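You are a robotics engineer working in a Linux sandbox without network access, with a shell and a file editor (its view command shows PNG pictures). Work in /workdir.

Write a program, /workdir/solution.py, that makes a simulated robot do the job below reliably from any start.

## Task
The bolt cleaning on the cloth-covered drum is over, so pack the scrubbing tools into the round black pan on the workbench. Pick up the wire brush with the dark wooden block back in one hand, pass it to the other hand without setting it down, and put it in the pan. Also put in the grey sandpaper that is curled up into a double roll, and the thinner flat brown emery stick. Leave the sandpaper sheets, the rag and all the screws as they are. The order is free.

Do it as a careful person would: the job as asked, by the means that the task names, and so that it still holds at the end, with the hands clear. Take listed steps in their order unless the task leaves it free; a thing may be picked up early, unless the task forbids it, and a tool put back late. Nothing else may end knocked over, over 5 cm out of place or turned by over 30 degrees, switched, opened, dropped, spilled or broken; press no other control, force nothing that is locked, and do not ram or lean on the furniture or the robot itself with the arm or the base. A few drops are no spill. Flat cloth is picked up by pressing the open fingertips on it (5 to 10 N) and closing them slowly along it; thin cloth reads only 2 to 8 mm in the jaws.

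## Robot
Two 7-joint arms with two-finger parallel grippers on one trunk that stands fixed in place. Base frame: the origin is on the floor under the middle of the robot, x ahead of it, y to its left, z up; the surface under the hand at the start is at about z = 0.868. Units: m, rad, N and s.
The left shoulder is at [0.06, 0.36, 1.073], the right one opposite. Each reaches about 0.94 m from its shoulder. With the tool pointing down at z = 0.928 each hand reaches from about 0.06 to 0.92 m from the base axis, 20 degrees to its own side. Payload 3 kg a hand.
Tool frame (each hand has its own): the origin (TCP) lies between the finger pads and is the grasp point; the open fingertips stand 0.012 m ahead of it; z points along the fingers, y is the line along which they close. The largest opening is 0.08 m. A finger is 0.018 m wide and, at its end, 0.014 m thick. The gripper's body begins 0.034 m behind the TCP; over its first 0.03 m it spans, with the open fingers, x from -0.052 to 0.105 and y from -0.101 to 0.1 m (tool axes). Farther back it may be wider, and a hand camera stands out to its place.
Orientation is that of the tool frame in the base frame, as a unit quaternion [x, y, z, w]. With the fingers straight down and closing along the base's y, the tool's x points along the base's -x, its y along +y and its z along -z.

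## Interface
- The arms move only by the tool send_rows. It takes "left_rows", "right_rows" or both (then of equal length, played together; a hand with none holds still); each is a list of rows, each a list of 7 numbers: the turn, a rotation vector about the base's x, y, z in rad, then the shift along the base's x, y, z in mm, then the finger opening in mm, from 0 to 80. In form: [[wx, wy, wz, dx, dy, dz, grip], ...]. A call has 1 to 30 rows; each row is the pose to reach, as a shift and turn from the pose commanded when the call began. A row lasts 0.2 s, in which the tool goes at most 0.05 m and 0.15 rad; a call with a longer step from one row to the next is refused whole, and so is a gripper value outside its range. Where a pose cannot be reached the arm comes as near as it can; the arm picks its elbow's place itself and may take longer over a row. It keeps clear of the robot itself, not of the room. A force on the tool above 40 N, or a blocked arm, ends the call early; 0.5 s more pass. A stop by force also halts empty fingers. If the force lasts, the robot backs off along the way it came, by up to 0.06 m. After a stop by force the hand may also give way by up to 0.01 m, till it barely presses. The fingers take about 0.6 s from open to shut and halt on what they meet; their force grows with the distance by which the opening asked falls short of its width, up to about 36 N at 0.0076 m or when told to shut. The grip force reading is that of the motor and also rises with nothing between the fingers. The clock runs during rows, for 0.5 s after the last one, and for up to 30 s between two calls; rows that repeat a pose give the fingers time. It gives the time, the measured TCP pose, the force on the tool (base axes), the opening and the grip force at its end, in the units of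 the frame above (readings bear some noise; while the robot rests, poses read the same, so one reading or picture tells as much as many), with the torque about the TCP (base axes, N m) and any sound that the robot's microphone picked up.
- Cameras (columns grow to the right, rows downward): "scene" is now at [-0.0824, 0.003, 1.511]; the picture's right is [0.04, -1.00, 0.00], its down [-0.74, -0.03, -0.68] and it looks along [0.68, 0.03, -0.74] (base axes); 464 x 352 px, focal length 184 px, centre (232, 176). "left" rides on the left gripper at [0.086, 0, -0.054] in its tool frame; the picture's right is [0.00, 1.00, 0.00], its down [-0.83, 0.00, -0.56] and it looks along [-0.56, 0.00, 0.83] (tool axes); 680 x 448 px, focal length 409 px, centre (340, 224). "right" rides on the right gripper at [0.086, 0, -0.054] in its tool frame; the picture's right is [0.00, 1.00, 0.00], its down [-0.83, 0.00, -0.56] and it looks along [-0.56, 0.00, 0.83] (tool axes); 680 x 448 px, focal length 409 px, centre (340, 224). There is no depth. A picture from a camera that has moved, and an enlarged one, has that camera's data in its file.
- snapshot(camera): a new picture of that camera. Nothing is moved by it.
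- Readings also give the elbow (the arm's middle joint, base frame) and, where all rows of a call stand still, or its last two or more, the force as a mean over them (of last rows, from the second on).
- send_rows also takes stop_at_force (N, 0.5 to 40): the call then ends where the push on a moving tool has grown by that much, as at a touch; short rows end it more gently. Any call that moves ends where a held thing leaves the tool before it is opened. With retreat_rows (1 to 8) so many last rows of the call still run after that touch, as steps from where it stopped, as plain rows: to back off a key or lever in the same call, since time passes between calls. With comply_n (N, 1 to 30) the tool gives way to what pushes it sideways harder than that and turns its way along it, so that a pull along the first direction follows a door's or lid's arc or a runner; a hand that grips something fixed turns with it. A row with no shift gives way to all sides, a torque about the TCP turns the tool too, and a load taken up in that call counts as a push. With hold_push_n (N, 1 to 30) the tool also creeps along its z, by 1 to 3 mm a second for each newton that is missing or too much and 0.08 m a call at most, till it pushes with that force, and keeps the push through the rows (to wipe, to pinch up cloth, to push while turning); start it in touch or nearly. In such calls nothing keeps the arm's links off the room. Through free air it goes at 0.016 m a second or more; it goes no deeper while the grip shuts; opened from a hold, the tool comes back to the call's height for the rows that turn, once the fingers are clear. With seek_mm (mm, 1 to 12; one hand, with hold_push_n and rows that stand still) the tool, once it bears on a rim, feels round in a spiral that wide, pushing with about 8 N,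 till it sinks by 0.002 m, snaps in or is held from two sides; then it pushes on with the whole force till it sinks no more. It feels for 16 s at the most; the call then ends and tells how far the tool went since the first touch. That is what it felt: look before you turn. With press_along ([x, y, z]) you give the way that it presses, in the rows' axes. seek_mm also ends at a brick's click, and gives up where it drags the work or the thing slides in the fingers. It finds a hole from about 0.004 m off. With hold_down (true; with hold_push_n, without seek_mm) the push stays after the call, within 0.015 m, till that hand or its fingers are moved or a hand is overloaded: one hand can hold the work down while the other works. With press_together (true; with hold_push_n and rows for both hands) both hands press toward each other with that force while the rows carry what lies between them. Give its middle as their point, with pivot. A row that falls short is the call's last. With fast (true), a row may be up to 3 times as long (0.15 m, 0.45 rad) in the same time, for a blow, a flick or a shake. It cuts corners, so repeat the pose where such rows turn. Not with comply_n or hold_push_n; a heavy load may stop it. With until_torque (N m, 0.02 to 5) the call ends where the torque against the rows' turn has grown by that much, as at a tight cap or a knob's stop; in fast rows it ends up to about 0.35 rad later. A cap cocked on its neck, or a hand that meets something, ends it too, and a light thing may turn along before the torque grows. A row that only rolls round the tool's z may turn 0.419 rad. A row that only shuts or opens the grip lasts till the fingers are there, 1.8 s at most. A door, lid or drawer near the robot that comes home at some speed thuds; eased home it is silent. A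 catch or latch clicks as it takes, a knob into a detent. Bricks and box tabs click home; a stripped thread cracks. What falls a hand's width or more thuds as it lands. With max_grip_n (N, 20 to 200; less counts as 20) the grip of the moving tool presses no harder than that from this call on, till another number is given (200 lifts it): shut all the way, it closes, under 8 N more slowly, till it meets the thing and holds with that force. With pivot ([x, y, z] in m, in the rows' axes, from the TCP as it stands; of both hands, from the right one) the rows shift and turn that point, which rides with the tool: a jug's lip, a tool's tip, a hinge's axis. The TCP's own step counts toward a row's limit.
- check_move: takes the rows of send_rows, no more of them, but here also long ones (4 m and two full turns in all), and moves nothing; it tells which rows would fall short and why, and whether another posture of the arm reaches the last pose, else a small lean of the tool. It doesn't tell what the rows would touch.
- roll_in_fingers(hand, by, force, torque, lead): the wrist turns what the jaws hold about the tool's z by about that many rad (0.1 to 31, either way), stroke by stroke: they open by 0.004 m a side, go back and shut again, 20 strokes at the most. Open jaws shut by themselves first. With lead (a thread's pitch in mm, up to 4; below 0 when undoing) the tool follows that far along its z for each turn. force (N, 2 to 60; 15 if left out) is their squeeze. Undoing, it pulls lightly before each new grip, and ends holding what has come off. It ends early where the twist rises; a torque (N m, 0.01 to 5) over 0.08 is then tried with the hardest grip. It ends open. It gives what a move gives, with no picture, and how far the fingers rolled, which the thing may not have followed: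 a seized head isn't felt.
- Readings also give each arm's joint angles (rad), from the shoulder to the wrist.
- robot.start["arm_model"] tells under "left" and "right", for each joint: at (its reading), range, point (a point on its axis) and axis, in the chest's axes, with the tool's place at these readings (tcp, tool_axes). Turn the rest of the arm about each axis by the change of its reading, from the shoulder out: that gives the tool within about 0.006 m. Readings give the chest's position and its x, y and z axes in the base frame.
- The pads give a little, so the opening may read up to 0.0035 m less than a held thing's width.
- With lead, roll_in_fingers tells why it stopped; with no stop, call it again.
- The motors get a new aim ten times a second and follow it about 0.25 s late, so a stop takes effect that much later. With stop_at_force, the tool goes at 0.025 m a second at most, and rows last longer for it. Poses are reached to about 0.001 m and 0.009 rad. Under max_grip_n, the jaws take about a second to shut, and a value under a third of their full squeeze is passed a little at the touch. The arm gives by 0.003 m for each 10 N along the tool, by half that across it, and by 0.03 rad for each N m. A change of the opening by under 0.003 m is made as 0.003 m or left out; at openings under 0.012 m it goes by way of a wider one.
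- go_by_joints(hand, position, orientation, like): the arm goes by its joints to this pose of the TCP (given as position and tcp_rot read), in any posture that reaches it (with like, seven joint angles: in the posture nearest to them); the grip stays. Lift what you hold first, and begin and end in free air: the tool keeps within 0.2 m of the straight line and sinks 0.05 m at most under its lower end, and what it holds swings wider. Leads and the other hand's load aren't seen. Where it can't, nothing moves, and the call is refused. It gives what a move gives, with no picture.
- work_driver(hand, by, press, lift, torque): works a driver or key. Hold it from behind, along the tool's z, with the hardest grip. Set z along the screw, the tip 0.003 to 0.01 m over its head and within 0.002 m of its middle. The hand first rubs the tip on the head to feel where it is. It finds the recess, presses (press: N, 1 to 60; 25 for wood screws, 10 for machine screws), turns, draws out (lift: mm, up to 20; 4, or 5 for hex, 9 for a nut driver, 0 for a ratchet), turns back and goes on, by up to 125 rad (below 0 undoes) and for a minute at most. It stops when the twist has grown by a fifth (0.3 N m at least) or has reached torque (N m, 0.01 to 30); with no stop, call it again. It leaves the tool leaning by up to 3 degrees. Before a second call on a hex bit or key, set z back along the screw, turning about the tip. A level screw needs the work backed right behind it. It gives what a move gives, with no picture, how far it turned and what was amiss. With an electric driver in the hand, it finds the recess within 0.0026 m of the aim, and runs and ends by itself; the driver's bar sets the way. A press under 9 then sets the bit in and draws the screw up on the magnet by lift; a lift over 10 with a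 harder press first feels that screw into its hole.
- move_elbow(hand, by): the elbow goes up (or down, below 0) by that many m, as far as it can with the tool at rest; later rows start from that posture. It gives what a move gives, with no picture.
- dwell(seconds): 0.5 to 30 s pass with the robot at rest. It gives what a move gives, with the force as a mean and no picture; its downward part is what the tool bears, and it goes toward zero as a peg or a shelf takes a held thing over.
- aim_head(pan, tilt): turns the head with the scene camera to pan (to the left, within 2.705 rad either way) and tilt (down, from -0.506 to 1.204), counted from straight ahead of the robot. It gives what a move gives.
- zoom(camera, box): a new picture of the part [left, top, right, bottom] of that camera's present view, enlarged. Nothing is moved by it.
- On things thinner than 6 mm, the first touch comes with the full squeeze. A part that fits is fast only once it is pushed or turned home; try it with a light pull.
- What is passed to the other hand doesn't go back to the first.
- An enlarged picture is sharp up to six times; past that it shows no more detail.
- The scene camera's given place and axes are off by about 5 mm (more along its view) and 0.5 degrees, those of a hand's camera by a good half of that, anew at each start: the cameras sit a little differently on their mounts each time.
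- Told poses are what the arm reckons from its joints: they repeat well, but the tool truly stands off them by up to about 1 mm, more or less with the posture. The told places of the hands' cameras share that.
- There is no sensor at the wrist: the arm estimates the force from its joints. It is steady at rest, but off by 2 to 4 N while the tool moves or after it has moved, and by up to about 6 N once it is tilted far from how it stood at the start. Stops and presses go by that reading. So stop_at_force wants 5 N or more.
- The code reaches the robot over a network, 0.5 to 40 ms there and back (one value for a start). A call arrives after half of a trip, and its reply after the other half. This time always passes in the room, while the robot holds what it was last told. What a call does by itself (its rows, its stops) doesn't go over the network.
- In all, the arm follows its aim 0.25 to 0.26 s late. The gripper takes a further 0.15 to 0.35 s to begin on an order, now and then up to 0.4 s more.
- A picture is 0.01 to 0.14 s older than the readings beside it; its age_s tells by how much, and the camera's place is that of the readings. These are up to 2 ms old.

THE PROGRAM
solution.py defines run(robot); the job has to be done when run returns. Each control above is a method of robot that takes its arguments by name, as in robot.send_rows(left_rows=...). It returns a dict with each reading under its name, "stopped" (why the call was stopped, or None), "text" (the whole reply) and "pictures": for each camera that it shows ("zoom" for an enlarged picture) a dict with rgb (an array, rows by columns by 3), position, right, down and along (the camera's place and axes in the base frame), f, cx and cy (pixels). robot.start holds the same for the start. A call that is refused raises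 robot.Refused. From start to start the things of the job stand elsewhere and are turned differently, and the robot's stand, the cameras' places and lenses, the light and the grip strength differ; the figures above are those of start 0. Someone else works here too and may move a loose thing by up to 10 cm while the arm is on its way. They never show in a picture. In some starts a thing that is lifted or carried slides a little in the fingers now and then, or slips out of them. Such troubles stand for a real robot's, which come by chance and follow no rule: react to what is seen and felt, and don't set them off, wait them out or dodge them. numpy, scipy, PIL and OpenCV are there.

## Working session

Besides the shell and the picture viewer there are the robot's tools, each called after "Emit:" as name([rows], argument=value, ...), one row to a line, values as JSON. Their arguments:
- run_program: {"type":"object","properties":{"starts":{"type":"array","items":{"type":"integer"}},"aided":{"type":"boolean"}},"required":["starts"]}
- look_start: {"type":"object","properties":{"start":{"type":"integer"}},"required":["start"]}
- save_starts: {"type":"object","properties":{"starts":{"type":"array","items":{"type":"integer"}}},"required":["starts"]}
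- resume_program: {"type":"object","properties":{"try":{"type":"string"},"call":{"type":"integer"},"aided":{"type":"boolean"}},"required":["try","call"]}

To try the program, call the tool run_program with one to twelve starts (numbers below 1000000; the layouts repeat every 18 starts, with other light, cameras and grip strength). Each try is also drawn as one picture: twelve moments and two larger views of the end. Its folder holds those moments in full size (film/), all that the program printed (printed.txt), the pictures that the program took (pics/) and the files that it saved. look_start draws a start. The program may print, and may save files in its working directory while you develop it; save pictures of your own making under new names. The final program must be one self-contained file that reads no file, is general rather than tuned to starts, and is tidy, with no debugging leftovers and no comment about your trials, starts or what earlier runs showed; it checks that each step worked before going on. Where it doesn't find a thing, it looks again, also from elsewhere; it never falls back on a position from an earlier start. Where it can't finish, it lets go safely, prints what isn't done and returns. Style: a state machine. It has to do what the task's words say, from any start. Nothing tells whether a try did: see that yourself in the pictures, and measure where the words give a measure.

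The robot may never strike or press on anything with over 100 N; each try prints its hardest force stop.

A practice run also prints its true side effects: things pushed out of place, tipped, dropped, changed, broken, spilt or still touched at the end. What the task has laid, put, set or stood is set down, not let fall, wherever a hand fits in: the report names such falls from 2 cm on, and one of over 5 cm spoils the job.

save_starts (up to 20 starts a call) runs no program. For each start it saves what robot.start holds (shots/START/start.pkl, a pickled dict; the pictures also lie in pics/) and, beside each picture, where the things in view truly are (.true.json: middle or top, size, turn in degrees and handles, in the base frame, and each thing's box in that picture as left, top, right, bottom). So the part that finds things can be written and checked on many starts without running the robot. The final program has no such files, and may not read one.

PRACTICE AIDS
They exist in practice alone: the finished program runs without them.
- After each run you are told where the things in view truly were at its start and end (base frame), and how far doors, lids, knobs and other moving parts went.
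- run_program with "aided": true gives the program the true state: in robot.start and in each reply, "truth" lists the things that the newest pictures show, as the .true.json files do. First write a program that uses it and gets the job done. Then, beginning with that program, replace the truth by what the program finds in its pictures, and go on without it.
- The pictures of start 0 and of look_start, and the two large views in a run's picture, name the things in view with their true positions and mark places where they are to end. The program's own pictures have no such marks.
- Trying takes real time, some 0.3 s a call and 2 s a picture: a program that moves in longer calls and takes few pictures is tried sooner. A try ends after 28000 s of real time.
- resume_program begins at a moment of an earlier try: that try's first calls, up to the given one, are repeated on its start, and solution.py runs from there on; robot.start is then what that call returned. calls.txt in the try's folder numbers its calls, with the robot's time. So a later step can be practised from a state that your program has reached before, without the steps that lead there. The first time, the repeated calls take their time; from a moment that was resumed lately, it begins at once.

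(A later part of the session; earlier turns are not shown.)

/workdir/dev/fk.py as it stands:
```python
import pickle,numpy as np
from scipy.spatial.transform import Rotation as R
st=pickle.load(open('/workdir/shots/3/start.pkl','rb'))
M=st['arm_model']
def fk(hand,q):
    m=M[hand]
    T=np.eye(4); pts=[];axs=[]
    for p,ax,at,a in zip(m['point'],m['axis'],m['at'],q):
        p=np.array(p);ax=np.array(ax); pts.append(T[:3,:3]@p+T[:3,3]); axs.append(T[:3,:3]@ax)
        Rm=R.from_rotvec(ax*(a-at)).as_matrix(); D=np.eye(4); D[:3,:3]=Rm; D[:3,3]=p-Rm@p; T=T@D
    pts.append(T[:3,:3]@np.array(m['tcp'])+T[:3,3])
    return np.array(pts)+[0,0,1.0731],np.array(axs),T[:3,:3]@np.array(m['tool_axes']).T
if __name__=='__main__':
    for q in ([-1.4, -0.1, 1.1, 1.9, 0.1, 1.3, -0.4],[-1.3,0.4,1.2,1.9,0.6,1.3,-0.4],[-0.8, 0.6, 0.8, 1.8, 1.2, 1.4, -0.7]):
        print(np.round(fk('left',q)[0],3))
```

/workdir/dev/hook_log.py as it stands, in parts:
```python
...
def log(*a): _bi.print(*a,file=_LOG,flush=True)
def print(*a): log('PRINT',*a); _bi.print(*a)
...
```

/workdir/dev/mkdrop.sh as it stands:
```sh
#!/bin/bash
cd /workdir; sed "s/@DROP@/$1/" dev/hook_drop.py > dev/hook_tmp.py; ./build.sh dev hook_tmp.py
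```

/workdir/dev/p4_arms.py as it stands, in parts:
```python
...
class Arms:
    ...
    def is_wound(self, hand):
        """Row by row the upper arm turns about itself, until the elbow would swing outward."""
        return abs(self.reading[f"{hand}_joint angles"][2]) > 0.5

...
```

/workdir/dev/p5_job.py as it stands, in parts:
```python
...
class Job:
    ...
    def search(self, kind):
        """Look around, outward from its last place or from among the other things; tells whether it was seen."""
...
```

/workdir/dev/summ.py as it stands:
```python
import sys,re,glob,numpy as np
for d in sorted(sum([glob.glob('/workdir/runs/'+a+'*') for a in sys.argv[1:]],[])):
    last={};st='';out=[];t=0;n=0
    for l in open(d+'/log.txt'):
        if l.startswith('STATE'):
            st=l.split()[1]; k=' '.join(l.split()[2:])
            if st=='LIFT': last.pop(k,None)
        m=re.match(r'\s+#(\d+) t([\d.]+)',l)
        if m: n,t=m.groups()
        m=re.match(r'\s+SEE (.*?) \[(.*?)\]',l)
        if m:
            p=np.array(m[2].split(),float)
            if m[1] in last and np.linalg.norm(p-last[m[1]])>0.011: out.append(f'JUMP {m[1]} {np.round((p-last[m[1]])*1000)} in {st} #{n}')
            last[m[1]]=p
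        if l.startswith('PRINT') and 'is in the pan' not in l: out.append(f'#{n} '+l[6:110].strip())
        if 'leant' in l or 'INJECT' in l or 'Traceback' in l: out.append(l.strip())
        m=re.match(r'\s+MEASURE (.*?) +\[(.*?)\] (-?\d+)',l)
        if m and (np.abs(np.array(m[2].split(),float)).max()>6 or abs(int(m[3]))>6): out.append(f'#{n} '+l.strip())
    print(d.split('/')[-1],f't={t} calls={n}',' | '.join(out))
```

Emit:
run_program(starts=[341,342,344,345,347,350])

```text
start 341: the program ran to its end; ended at 185 s after 96 calls; force stops 0; side effects: none; picture: runs/030_start341/film.png
truly, at the start (base frame, m): wire brush middle [0.826, -0.335, 0.893], turned 4.0 degrees; black drain pan middle [0.801, 0.014, 0.901], turned 88.0 degrees; curled sandpaper roll middle [0.524, -0.375, 0.877], turned 0.0 degrees; rolled emery stick middle [0.811, -0.225, 0.874], turned 177.0 degrees; brake pad pin middle [0.485, -0.425, 0.872], turned 156.0 degrees; fairing screw middle [0.51, -0.241, 0.875], turned 92.0 degrees; fairing screw middle [0.528, -0.279, 0.876], turned 88.0 degrees; fairing screw middle [0.496, -0.455, 0.875], turned 86.0 degrees; fairing screw middle [0.46, -0.493, 0.874], turned -142.0 degrees; red trim screw middle [0.519, -0.454, 0.873], turned 108.0 degrees; fairing screw middle [0.498, -0.476, 0.876], turned 95.0 degrees; flange bolt middle [0.515, -0.47, 0.876], turned 60.0 degrees; pan head screw middle [0.514, -0.481, 0.878], turned -132.0 degrees; flange bolt middle [0.512, -0.479, 0.874], turned 123.0 degrees; flange bolt middle [0.498, -0.494, 0.874], turned -104.0 degrees; pan head screw middle [0.49, -0.503, 0.872], turned -61.0 degrees
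truly, at the end (base frame, m): wire brush middle [0.794, 0.006, 0.9], turned 158.0 degrees; black drain pan middle [0.799, 0.017, 0.901], turned 90.0 degrees; curled sandpaper roll middle [0.807, 0.051, 0.885], turned -24.0 degrees; rolled emery stick middle [0.822, 0.06, 0.877], turned 158.0 degrees; grey polishing rag middle [0.712, -0.388, 0.881], its own corners [[0.726, -0.447, 0.871], [0.768, -0.371, 0.873], [0.662, -0.37, 0.873], [0.681, -0.427, 0.878]], 100% lying open; cast alloy bracket middle [0.708, -0.344, 0.878], turned 146.0 degrees; flange bolt middle [0.668, -0.341, 0.874], turned 164.0 degrees; threaded rod middle [0.693, -0.404, 0.871], turned 31.0 degrees; orange fine sandpaper middle [0.653, -0.404, 0.872], its own corners [[0.697, -0.436, 0.869], [0.684, -0.352, 0.869], [0.621, -0.353, 0.888], [0.647, -0.486, 0.872]], 100% lying open; printed cover cloth middle [0.667, -0.421, 0.87], its own corners [[0.89, -0.629, 0.868], [0.898, -0.224, 0.868], [0.427, -0.233, 0.825], [0.473, -0.653, 0.834]], 95% lying open; polish tin lid middle [0.8, 0.347, 0.889], turned 88.0 degrees; yellow paper scrap middle [0.713, -0.312, 0.869], its own corners [[0.717, -0.327, 0.869], [0.729, -0.313, 0.869], [0.706, -0.298, 0.869], [0.699, -0.31, 0.869]], 100% lying open; hex bolt middle [0.625, -0.465, 0.872], turned 37.0 degrees; polish tin middle [0.8, 0.347, 0.878], turned 88.0 degrees; worn grey sandpaper middle [0.765, -0.44, 0.869], its own corners [[0.837, -0.444, 0.869], [0.813, -0.382, 0.869], [0.699, -0.441, 0.869], [0.71, -0.495, 0.869]], 100% lying open; long bolt middle [0.615, -0.471, 0.872], turned -151.0 degrees
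The emery stick is in the pan.
The sandpaper roll is in the pan.
The wire brush is in the pan.

start 342: the program ran to its end; ended at 137 s after 80 calls; force stops 0; side effects: none; picture: runs/030_start342/film.png
truly, at the start (base frame, m): wire brush middle [0.696, -0.099, 0.893], turned 2.0 degrees; black drain pan middle [0.775, 0.176, 0.901], turned -111.0 degrees; curled sandpaper roll middle [0.538, 0.002, 0.877], turned 177.0 degrees; rolled emery stick middle [0.685, 0.011, 0.874], turned 176.0 degrees; square screw tub middle [0.576, -0.332, 0.898], turned 92.0 degrees; worn grey sandpaper middle [0.632, -0.203, 0.869], its own corners [[0.704, -0.209, 0.869], [0.682, -0.146, 0.869], [0.567, -0.202, 0.869], [0.576, -0.256, 0.869]], 100% lying open; grey polishing rag middle [0.581, -0.15, 0.881], its own corners [[0.593, -0.208, 0.871], [0.637, -0.134, 0.875], [0.532, -0.13, 0.873], [0.549, -0.187, 0.878]], 99% lying open; long bolt middle [0.675, -0.326, 0.874], turned 22.0 degrees; grey sandpaper strip middle [0.718, -0.277, 0.869], its own corners [[0.777, -0.283, 0.874], [0.755, -0.235, 0.869], [0.658, -0.274, 0.869], [0.68, -0.317, 0.869]], 100% lying open; tan sandpaper strip middle [0.727, -0.301, 0.869], its own corners [[0.765, -0.301, 0.872], [0.761, -0.271, 0.869], [0.686, -0.3, 0.869], [0.697, -0.331, 0.869]], 100% lying open; printed cover cloth middle [0.535, -0.181, 0.87], its own corners [[0.752, -0.396, 0.868], [0.771, 0.009, 0.869], [0.3, 0.014, 0.825], [0.335, -0.407, 0.834]], 95% lying open; orange fine sandpaper middle [0.521, -0.163, 0.872], its own corners [[0.564, -0.197, 0.869], [0.554, -0.113, 0.869], [0.491, -0.112, 0.888], [0.513, -0.245, 0.872]], 100% lying open; cast alloy bracket middle [0.579, -0.106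, 0.878], turned 144.0 degrees; flange bolt middle [0.538, -0.101, 0.874], turned 162.0 degrees; yellow paper scrap middle [0.584, -0.073, 0.869], its own corners [[0.587, -0.088, 0.869], [0.6, -0.074, 0.869], [0.578, -0.06, 0.869], [0.57, -0.071, 0.869]], 100% lying open
truly, at the end (base frame, m): wire brush middle [0.776, 0.166, 0.901], turned 179.0 degrees; black drain pan middle [0.777, 0.176, 0.901], turned -111.0 degrees; curled sandpaper roll middle [0.782, 0.221, 0.881], turned 171.0 degrees; rolled emery stick middle [0.772, 0.118, 0.877], turned 171.0 degrees; grease tin lid middle [0.667, 0.459, 0.889], turned 87.0 degrees; polish tin lid middle [0.69, 0.583, 0.889], turned 87.0 degrees; grease tin middle [0.667, 0.459, 0.878], turned 87.0 degrees; long bolt middle [0.675, -0.326, 0.874], turned 22.0 degrees; polish tin middle [0.69, 0.583, 0.878], turned 87.0 degrees; square screw tub middle [0.576, -0.332, 0.898], turned 92.0 degrees; nylon chain guide middle [0.77, 0.441, 0.877], turned 167.0 degrees; tan sandpaper strip middle [0.727, -0.301, 0.869], its own corners [[0.765, -0.301, 0.872], [0.761, -0.271, 0.869], [0.686, -0.3, 0.869], [0.697, -0.331, 0.869]], 100% lying open; grey sandpaper strip middle [0.718, -0.277, 0.869], its own corners [[0.777, -0.283, 0.874], [0.755, -0.235, 0.869], [0.658, -0.274, 0.869], [0.68, -0.317, 0.869]], 100% lying open; worn grey sandpaper middle [0.632, -0.203, 0.869], its own corners [[0.704, -0.209, 0.869], [0.682, -0.146, 0.869], [0.567, -0.202, 0.869], [0.576, -0.256, 0.869]], 100% lying open; alloy brake lever middle [0.884, 0.528, 0.874], turned 94.0 degrees; steel wash pan middle [0.768, 0.713, 0.898], turned 87.0 degrees
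The emery stick is in the pan.
The sandpaper roll is in the pan.
The wire brush is in the pan.

start 344: the program ran to its end; ended at 133 s after 81 calls; force stops 0; side effects: none; picture: runs/030_start344/film.png
truly, at the start (base frame, m): wire brush middle [0.663, -0.147, 0.893], turned 7.0 degrees; black drain pan middle [0.614, 0.216, 0.901], turned 94.0 degrees; curled sandpaper roll middle [0.436, -0.048, 0.878], turned 166.0 degrees; rolled emery stick middle [0.642, -0.038, 0.874], turned -179.0 degrees; grey polishing rag middle [0.552, -0.207, 0.881], its own corners [[0.569, -0.265, 0.871], [0.607, -0.187, 0.875], [0.501, -0.191, 0.873], [0.523, -0.247, 0.878]], 99% lying open; worn grey sandpaper middle [0.608, -0.256, 0.869], its own corners [[0.68, -0.255, 0.869], [0.653, -0.195, 0.869], [0.543, -0.26, 0.869], [0.556, -0.314, 0.869]], 100% lying open; cast alloy bracket middle [0.546, -0.163, 0.878], turned 149.0 degrees; grey sandpaper strip middle [0.7, -0.322, 0.869], its own corners [[0.76, -0.323, 0.874], [0.733, -0.277, 0.869], [0.639, -0.324, 0.869], [0.666, -0.365, 0.869]], 100% lying open; yellow paper scrap middle [0.548, -0.131, 0.869], its own corners [[0.553, -0.146, 0.869], [0.564, -0.131, 0.869], [0.541, -0.118, 0.869], [0.534, -0.13, 0.869]], 100% lying open; long bolt middle [0.661, -0.374, 0.874], turned 27.0 degrees; grease tin lid middle [0.586, 0.406, 0.889], turned 91.0 degrees; printed cover cloth middle [0.509, -0.242, 0.87], its own corners [[0.744, -0.437, 0.868], [0.728, -0.033, 0.869], [0.258, -0.068, 0.826], [0.329, -0.485, 0.834]], 95% lying open; tan sandpaper strip middle [0.711, -0.345, 0.869], its own corners [[0.749, -0.342, 0.872], [0.742, -0.312, 0.869], [0.67, -0.348, 0.869], [0.684, -0.377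, 0.869]], 100% lying open; square screw tub middle [0.563, -0.389, 0.898], turned 97.0 degrees; orange fine sandpaper middle [0.494, -0.226, 0.872], its own corners [[0.54, -0.255, 0.869], [0.522, -0.173, 0.869], [0.459, -0.178, 0.888], [0.493, -0.308, 0.872]], 100% lying open; grease tin middle [0.586, 0.406, 0.878], turned 91.0 degrees
truly, at the end (base frame, m): wire brush middle [0.615, 0.229, 0.9], turned -7.0 degrees; black drain pan middle [0.613, 0.216, 0.901], turned 94.0 degrees; curled sandpaper roll middle [0.6, 0.17, 0.88], turned 165.0 degrees; rolled emery stick middle [0.626, 0.265, 0.877], turned 169.0 degrees; polish tin lid middle [0.597, 0.532, 0.889], turned 91.0 degrees; long bolt middle [0.661, -0.374, 0.874], turned 27.0 degrees; polish tin middle [0.597, 0.532, 0.878], turned 91.0 degrees; square screw tub middle [0.563, -0.389, 0.898], turned 97.0 degrees; steel wash pan middle [0.664, 0.669, 0.898], turned 91.0 degrees; tan sandpaper strip middle [0.711, -0.345, 0.869], its own corners [[0.749, -0.342, 0.872], [0.742, -0.312, 0.869], [0.67, -0.348, 0.869], [0.684, -0.377, 0.869]], 100% lying open; grey sandpaper strip middle [0.7, -0.322, 0.869], its own corners [[0.76, -0.323, 0.874], [0.733, -0.277, 0.869], [0.639, -0.324, 0.869], [0.666, -0.365, 0.869]], 100% lying open; alloy brake lever middle [0.796, 0.494, 0.874], turned 99.0 degrees; grease tin lid middle [0.586, 0.406, 0.889], turned 91.0 degrees; nylon chain guide middle [0.69, 0.397, 0.877], turned 171.0 degrees; grease tin middle [0.586, 0.406, 0.878], turned 91.0 degrees; worn grey sandpaper middle [0.608, -0.256, 0.869], its own corners [[0.68, -0.255, 0.869], [0.653, -0.195, 0.869], [0.542, -0.26, 0.869], [0.556, -0.314, 0.869]], 100% lying open
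The emery stick is in the pan.
The sandpaper roll is in the pan.
The wire brush is in the pan.

start 345: the program ran to its end; ended at 135 s after 76 calls; force stops 0; side effects: none; picture: runs/030_start345/film.png
truly, at the start (base frame, m): wire brush middle [0.872, -0.07, 0.893], turned 48.0 degrees; black drain pan middle [0.706, 0.23, 0.901], turned 22.0 degrees; curled sandpaper roll middle [0.68, -0.156, 0.877], turned 26.0 degrees; rolled emery stick middle [0.785, -0.001, 0.874], turned -138.0 degrees; fairing screw middle [0.581, -0.223, 0.875], turned 136.0 degrees; fairing screw middle [0.62, -0.238, 0.876], turned 132.0 degrees; grease tin lid middle [0.452, 0.298, 0.889], turned 132.0 degrees; flange bolt middle [0.764, -0.185, 0.874], turned -152.0 degrees; grease tin middle [0.452, 0.298, 0.878], turned 132.0 degrees; yellow paper scrap middle [0.775, -0.133, 0.869], its own corners [[0.788, -0.141, 0.869], [0.787, -0.122, 0.869], [0.761, -0.128, 0.869], [0.764, -0.141, 0.869]], 100% lying open; cast alloy bracket middle [0.795, -0.159, 0.878], turned -170.0 degrees; brake pad pin middle [0.691, -0.373, 0.872], turned -160.0 degrees; nylon chain guide middle [0.537, 0.359, 0.877], turned -148.0 degrees; orange fine sandpaper middle [0.796, -0.24, 0.872], its own corners [[0.85, -0.233, 0.869], [0.782, -0.182, 0.869], [0.738, -0.227, 0.888], [0.849, -0.303, 0.872]], 100% lying open; red trim screw middle [0.735, -0.37, 0.873], turned 153.0 degrees; fairing screw middle [0.719, -0.387, 0.875], turned 131.0 degrees
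truly, at the end (base frame, m): wire brush middle [0.701, 0.239, 0.901], turned 2.0 degrees; black drain pan middle [0.701, 0.229, 0.901], turned 21.0 degrees; curled sandpaper roll middle [0.695, 0.183, 0.88], turned -10.0 degrees; rolled emery stick middle [0.711, 0.282, 0.877], turned 172.0 degrees; round engine cover middle [0.67, 0.552, 0.877], turned 152.0 degrees; brake pad pin middle [0.691, -0.373, 0.872], turned -160.0 degrees; fairing screw middle [0.719, -0.387, 0.875], turned 131.0 degrees; flange bolt middle [0.744, -0.384, 0.876], turned 105.0 degrees; red trim screw middle [0.735, -0.37, 0.873], turned 153.0 degrees; pan head screw middle [0.75, -0.392, 0.878], turned -87.0 degrees; fairing screw middle [0.735, -0.4, 0.876], turned 139.0 degrees; fairing screw middle [0.72, -0.439, 0.874], turned -98.0 degrees; flange bolt middle [0.747, -0.392, 0.874], turned 167.0 degrees; pan head screw middle [0.771, -0.387, 0.88], turned 74.0 degrees; flange bolt middle [0.748, -0.413, 0.874], turned -60.0 degrees; pan head screw middle [0.767, -0.416, 0.876], turned 61.0 degrees
The emery stick is in the pan.
The sandpaper roll is in the pan.
The wire brush is in the pan.

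start 347: the program ran to its end; ended at 131 s after 78 calls; force stops 0; side effects: none; picture: runs/030_start347/film.png
truly, at the start (base frame, m): wire brush middle [0.727, -0.128, 0.893], turned 12.0 degrees; black drain pan middle [0.677, 0.207, 0.901], turned 180.0 degrees; curled sandpaper roll middle [0.574, -0.029, 0.878], turned 87.0 degrees; rolled emery stick middle [0.698, -0.021, 0.874], turned -175.0 degrees; grey polishing rag middle [0.622, -0.197, 0.881], its own corners [[0.644, -0.253, 0.871], [0.675, -0.172, 0.875], [0.57, -0.185, 0.873], [0.597, -0.239, 0.878]], 99% lying open; square screw tub middle [0.648, -0.378, 0.898], turned 101.0 degrees; threaded rod middle [0.606, -0.215, 0.871], turned 29.0 degrees; printed cover cloth middle [0.582, -0.235, 0.87], its own corners [[0.832, -0.411, 0.868], [0.783, -0.009, 0.869], [0.318, -0.083, 0.825], [0.423, -0.492, 0.834]], 95% lying open; orange fine sandpaper middle [0.565, -0.22, 0.872], its own corners [[0.614, -0.246, 0.869], [0.589, -0.165, 0.869], [0.527, -0.175, 0.888], [0.571, -0.303, 0.872]], 100% lying open; worn grey sandpaper middle [0.682, -0.241, 0.869], its own corners [[0.754, -0.234, 0.869], [0.722, -0.176, 0.869], [0.617, -0.251, 0.869], [0.635, -0.303, 0.869]], 100% lying open; cast alloy bracket middle [0.613, -0.154, 0.878], turned 154.0 degrees; long bolt middle [0.745, -0.355, 0.874], turned 32.0 degrees; yellow paper scrap middle [0.612, -0.121, 0.869], its own corners [[0.618, -0.135, 0.869], [0.628, -0.12, 0.869], [0.604, -0.109, 0.869], [0.598, -0.122, 0.869]], 100% lying open; grey sandpaper strip middle [0.778, -0.3, 0.869], its own corners [[0.838, -0.295, 0.874], [0.808, -0.252, 0.869], [0.719, -0.306, 0.869], [0.748, -0.345, 0.869]], 100% lying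 open; grease tin lid middle [0.605, 0.417, 0.889], turned 96.0 degrees; tan sandpaper strip middle [0.792, -0.321, 0.869], its own corners [[0.83, -0.315, 0.872], [0.82, -0.286, 0.869], [0.751, -0.328, 0.869], [0.767, -0.356, 0.869]], 100% lying open
truly, at the end (base frame, m): wire brush middle [0.68, 0.216, 0.901], turned -6.0 degrees; black drain pan middle [0.679, 0.206, 0.901], turned 180.0 degrees; curled sandpaper roll middle [0.666, 0.161, 0.88], turned 167.0 degrees; rolled emery stick middle [0.69, 0.253, 0.877], turned 166.0 degrees; square screw tub middle [0.648, -0.378, 0.898], turned 101.0 degrees; polish tin lid middle [0.607, 0.543, 0.889], turned 96.0 degrees; polish tin middle [0.607, 0.543, 0.878], turned 96.0 degrees; long bolt middle [0.745, -0.355, 0.874], turned 32.0 degrees; grease tin lid middle [0.605, 0.417, 0.889], turned 96.0 degrees; nylon chain guide middle [0.71, 0.417, 0.877], turned 176.0 degrees; steel wash pan middle [0.662, 0.685, 0.898], turned 96.0 degrees; alloy brake lever middle [0.808, 0.522, 0.874], turned 104.0 degrees; grease tin middle [0.605, 0.417, 0.878], turned 96.0 degrees; tan sandpaper strip middle [0.792, -0.321, 0.869], its own corners [[0.83, -0.315, 0.872], [0.82, -0.286, 0.869], [0.751, -0.328, 0.869], [0.767, -0.356, 0.869]], 100% lying open; grey sandpaper strip middle [0.778, -0.3, 0.869], its own corners [[0.838, -0.295, 0.873], [0.808, -0.252, 0.869], [0.719, -0.306, 0.869], [0.748, -0.345, 0.869]], 100% lying open; worn grey sandpaper middle [0.682, -0.241, 0.869], its own corners [[0.754, -0.234, 0.869], [0.722, -0.176, 0.869], [0.617, -0.251, 0.869], [0.635, -0.303, 0.869]], 100% lying open
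The emery stick is in the pan.
The sandpaper roll is in the pan.
The wire brush is in the pan.

start 350: the program ran to its end; ended at 137 s after 77 calls; force stops 0; side effects: none; picture: runs/030_start350/film.png
truly, at the start (base frame, m): wire brush middle [0.677, -0.347, 0.893], turned 2.0 degrees; black drain pan middle [0.766, -0.031, 0.901], turned -167.0 degrees; curled sandpaper roll middle [0.519, -0.228, 0.877], turned -143.0 degrees; rolled emery stick middle [0.665, -0.236, 0.874], turned 176.0 degrees; pan head screw middle [0.379, -0.496, 0.88], turned 29.0 degrees; red trim screw middle [0.367, -0.458, 0.873], turned 107.0 degrees; flange bolt middle [0.363, -0.474, 0.876], turned 59.0 degrees; pan head screw middle [0.361, -0.485, 0.878], turned -133.0 degrees; long bolt middle [0.385, -0.482, 0.873], turned 37.0 degrees; pan head screw middle [0.379, -0.484, 0.872], turned 47.0 degrees; hex bolt middle [0.448, -0.484, 0.873], turned -178.0 degrees; flange bolt middle [0.359, -0.483, 0.874], turned 121.0 degrees; hex bolt middle [0.472, -0.472, 0.872], turned 36.0 degrees; flange bolt middle [0.428, -0.5, 0.873], turned -98.0 degrees; long bolt middle [0.462, -0.477, 0.872], turned -152.0 degrees; flange bolt middle [0.371, -0.502, 0.874], turned -7.0 degrees
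truly, at the end (base frame, m): wire brush middle [0.767, -0.043, 0.901], turned -172.0 degrees; black drain pan middle [0.765, -0.031, 0.901], turned -166.0 degrees; curled sandpaper roll middle [0.75, 0.013, 0.88], turned -161.0 degrees; rolled emery stick middle [0.784, -0.084, 0.877], turned -164.0 degrees; polish tin lid middle [0.669, 0.335, 0.889], turned 87.0 degrees; polish tin middle [0.669, 0.335, 0.878], turned 87.0 degrees; steel wash pan middle [0.747, 0.466, 0.898], turned 87.0 degrees; grey polishing rag middle [0.561, -0.398, 0.881], its own corners [[0.573, -0.456, 0.871], [0.618, -0.382, 0.873], [0.512, -0.377, 0.873], [0.529, -0.435, 0.878]], 100% lying open; worn grey sandpaper middle [0.613, -0.451, 0.869], its own corners [[0.685, -0.456, 0.869], [0.663, -0.394, 0.869], [0.547, -0.45, 0.869], [0.556, -0.504, 0.869]], 100% lying open; cast alloy bracket middle [0.559, -0.353, 0.878], turned 145.0 degrees; grease tin lid middle [0.647, 0.211, 0.889], turned 87.0 degrees; grey sandpaper strip middle [0.699, -0.525, 0.869], its own corners [[0.758, -0.53, 0.874], [0.736, -0.483, 0.869], [0.639, -0.521, 0.869], [0.661, -0.564, 0.869]], 100% lying open; grease tin middle [0.647, 0.211, 0.878], turned 87.0 degrees; tan sandpaper strip middle [0.708, -0.548, 0.869], its own corners [[0.746, -0.548, 0.872], [0.742, -0.518, 0.869], [0.667, -0.548, 0.869], [0.678, -0.578, 0.869]], 100% lying open; printed cover cloth middle [0.515, -0.429, 0.87], its own corners [[0.733, -0.643, 0.868], [0.752, -0.238, 0.869], [0.281, -0.234, 0.826], [0.316, -0.655, 0.834]], 95% lying open; orange fine sandpaper middle [0.502, -0.411, 0.872], its own corners [[0.545, -0.444, 0.869], [0.534, -0.361, 0.869], [0.471, -0.36, 0.888], [0.494, -0.493, 0.872]], 100% lying open
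The emery stick is in the pan.
The sandpaper roll is in the pan.
The wire brush is in the pan.
```

```bash
cd /workdir && python3 dev/summ.py 030; cat > dev/elb.py <<'E'
import re,glob,numpy as np,sys
sys.path.insert(0,'/workdir/dev')
from fk import fk
B=np.array([[x,y,z] for x,y,z in ((0,.1,-.04),(0,-.1,-.04),(.105,0,-.05),(0,.05,.012),(0,-.05,.012))])
for f in sorted(sum([glob.glob(f'/workdir/runs/{a}*/log.txt') for a in sys.argv[1:]],[])):
  out=[]
  for hand in ('left','right'):
    rows=[];st='';low=[];n=0
    for l in open(f):
        if l.startswith('STATE'): st=l.split()[1]
        m=re.match(r'\s+#(\d+) t[\d.]+ '+hand[0]+r' n\d+ \[.*?\] q \[(.*?)\]',l)
        if m:
            q=np.array(m[2].split(','),float); P=fk(hand,q)[0]; rows.append((abs(P[3,1]),P[3,0],st,q,P[4]))
        m=re.search(r'go_by_joints '+hand+r' \[.*?\] \[(.*?)\] -> \[(.*?)\]',l)
        if m:
            a,b=(np.array(x.split(','),float) for x in m.groups()); zs=[];n+=1
            for t in np.linspace(0,1,11):
                P,_,R=fk(hand,a+t*(b-a)); zs.append((P[-1]+B@R.T)[:,2].min()); rows.append((abs(P[3,1]),P[3,0],'gbj',a+t*(b-a),P[4]))
            low.append(min(zs))
    b=max(rows,key=lambda r:r[0]); c=max(rows,key=lambda r:abs(r[3][2]))
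    out.append('%s elbow %.2f,%.2f %s j3 %.1f %s wristy %.2f gbj %d low %.3f'%(hand[0],b[1],b[0],b[2],c[3][2],c[2],max(abs(r[4][1]) for r in rows),n,min(low+[9])))
  print(f.split('/')[-2],int(f.split('start')[1].split('/')[0])%18,' | '.join(out))
E
python3 dev/elb.py 030; grep -h go_by runs/030_start341/log.txt | cut -c1-220
```

```text
030_start341 t=185.0 calls=96 
030_start342 t=136.9 calls=80 JUMP black pan [10. -4.] in FIND_PAN #16
030_start344 t=132.5 calls=81 
030_start345 t=135.4 calls=76 
030_start347 t=131.1 calls=78 
030_start350 t=136.6 calls=77 
030_start341 17 l elbow 0.01,0.39 gbj j3 0.3 gbj wristy 0.38 gbj 2 low 1.049 | r elbow 0.34,0.43 gbj j3 0.4 APPROACH wristy 0.54 gbj 2 low 0.964
030_start342 0 l elbow 0.21,0.39 gbj j3 0.4 LIFT wristy 0.48 gbj 2 low 1.050 | r elbow 0.25,0.39 gbj j3 0.4 LIFT wristy 0.41 gbj 2 low 0.962
030_start344 2 l elbow 0.22,0.41 gbj j3 0.4 PASS wristy 0.52 gbj 2 low 1.047 | r elbow 0.24,0.42 PASS j3 0.5 PASS wristy 0.43 gbj 2 low 0.962
030_start345 3 l elbow 0.27,0.45 CARRY j3 1.3 INSPECT wristy 0.54 gbj 2 low 1.050 | r elbow 0.34,0.44 PASS j3 0.9 PASS wristy 0.42 gbj 2 low 0.953
030_start347 5 l elbow 0.22,0.40 gbj j3 0.4 APPROACH wristy 0.51 gbj 2 low 1.053 | r elbow 0.25,0.44 gbj j3 0.7 PASS wristy 0.41 gbj 2 low 0.961
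030_start350 8 l elbow 0.20,0.36 gbj j3 0.3 SHOW wristy 0.38 gbj 2 low 1.050 | r elbow 0.27,0.42 gbj j3 -0.7 APPROACH wristy 0.60 gbj 2 low 0.962
  #1 t5.3 go_by_joints left [0.68 0.38 1.16] [0.74, -0.44, 0.1, 2.32, 0.04, 1.25, 0.82] -> [-0.03, 0.18, -0.0, 1.61, 0.0, 1.35, -0.03] None []
  #84 t159.9 go_by_joints right [ 0.68 -0.56  1.16] [-0.22, 0.83, -0.08, 1.23, 1.16, 2.28, -0.67] -> [-0.29, 0.3, -0.02, 1.44, 0.0, 1.4, -0.32] None []
  #93 t178.2 go_by_joints right [ 0.68 -0.38  1.16] [-0.29, 0.3, -0.02, 1.44, 0.01, 1.4, -0.32] -> [-0.01, 0.18, -0.03, 1.6, 0.0, 1.35, -0.03] None []
  #96 t185.0 go_by_joints left [0.68 0.38 1.16] [0.16, 0.48, 0.33, 1.64, -0.33, 0.54, -2.87] -> [0.04, 0.18, -0.08, 1.61, 0.02, 1.35, -0.05] None []
```

```bash
cd /workdir && sed -i 's/_joint angles"\]\[2\]) > 0.5/_joint angles"][2]) > 0.35/' dev/p4_arms.py && mkdir -p tmp/v030 && cp dev/p*.py tmp/v030/ && dev/mkdrop.sh "[('s','pan',0.06,0.135),('r','pan',0.06,0.135),('s','rows',8,22),('r','rows',6,20)]"
```

```text
(no output)
```

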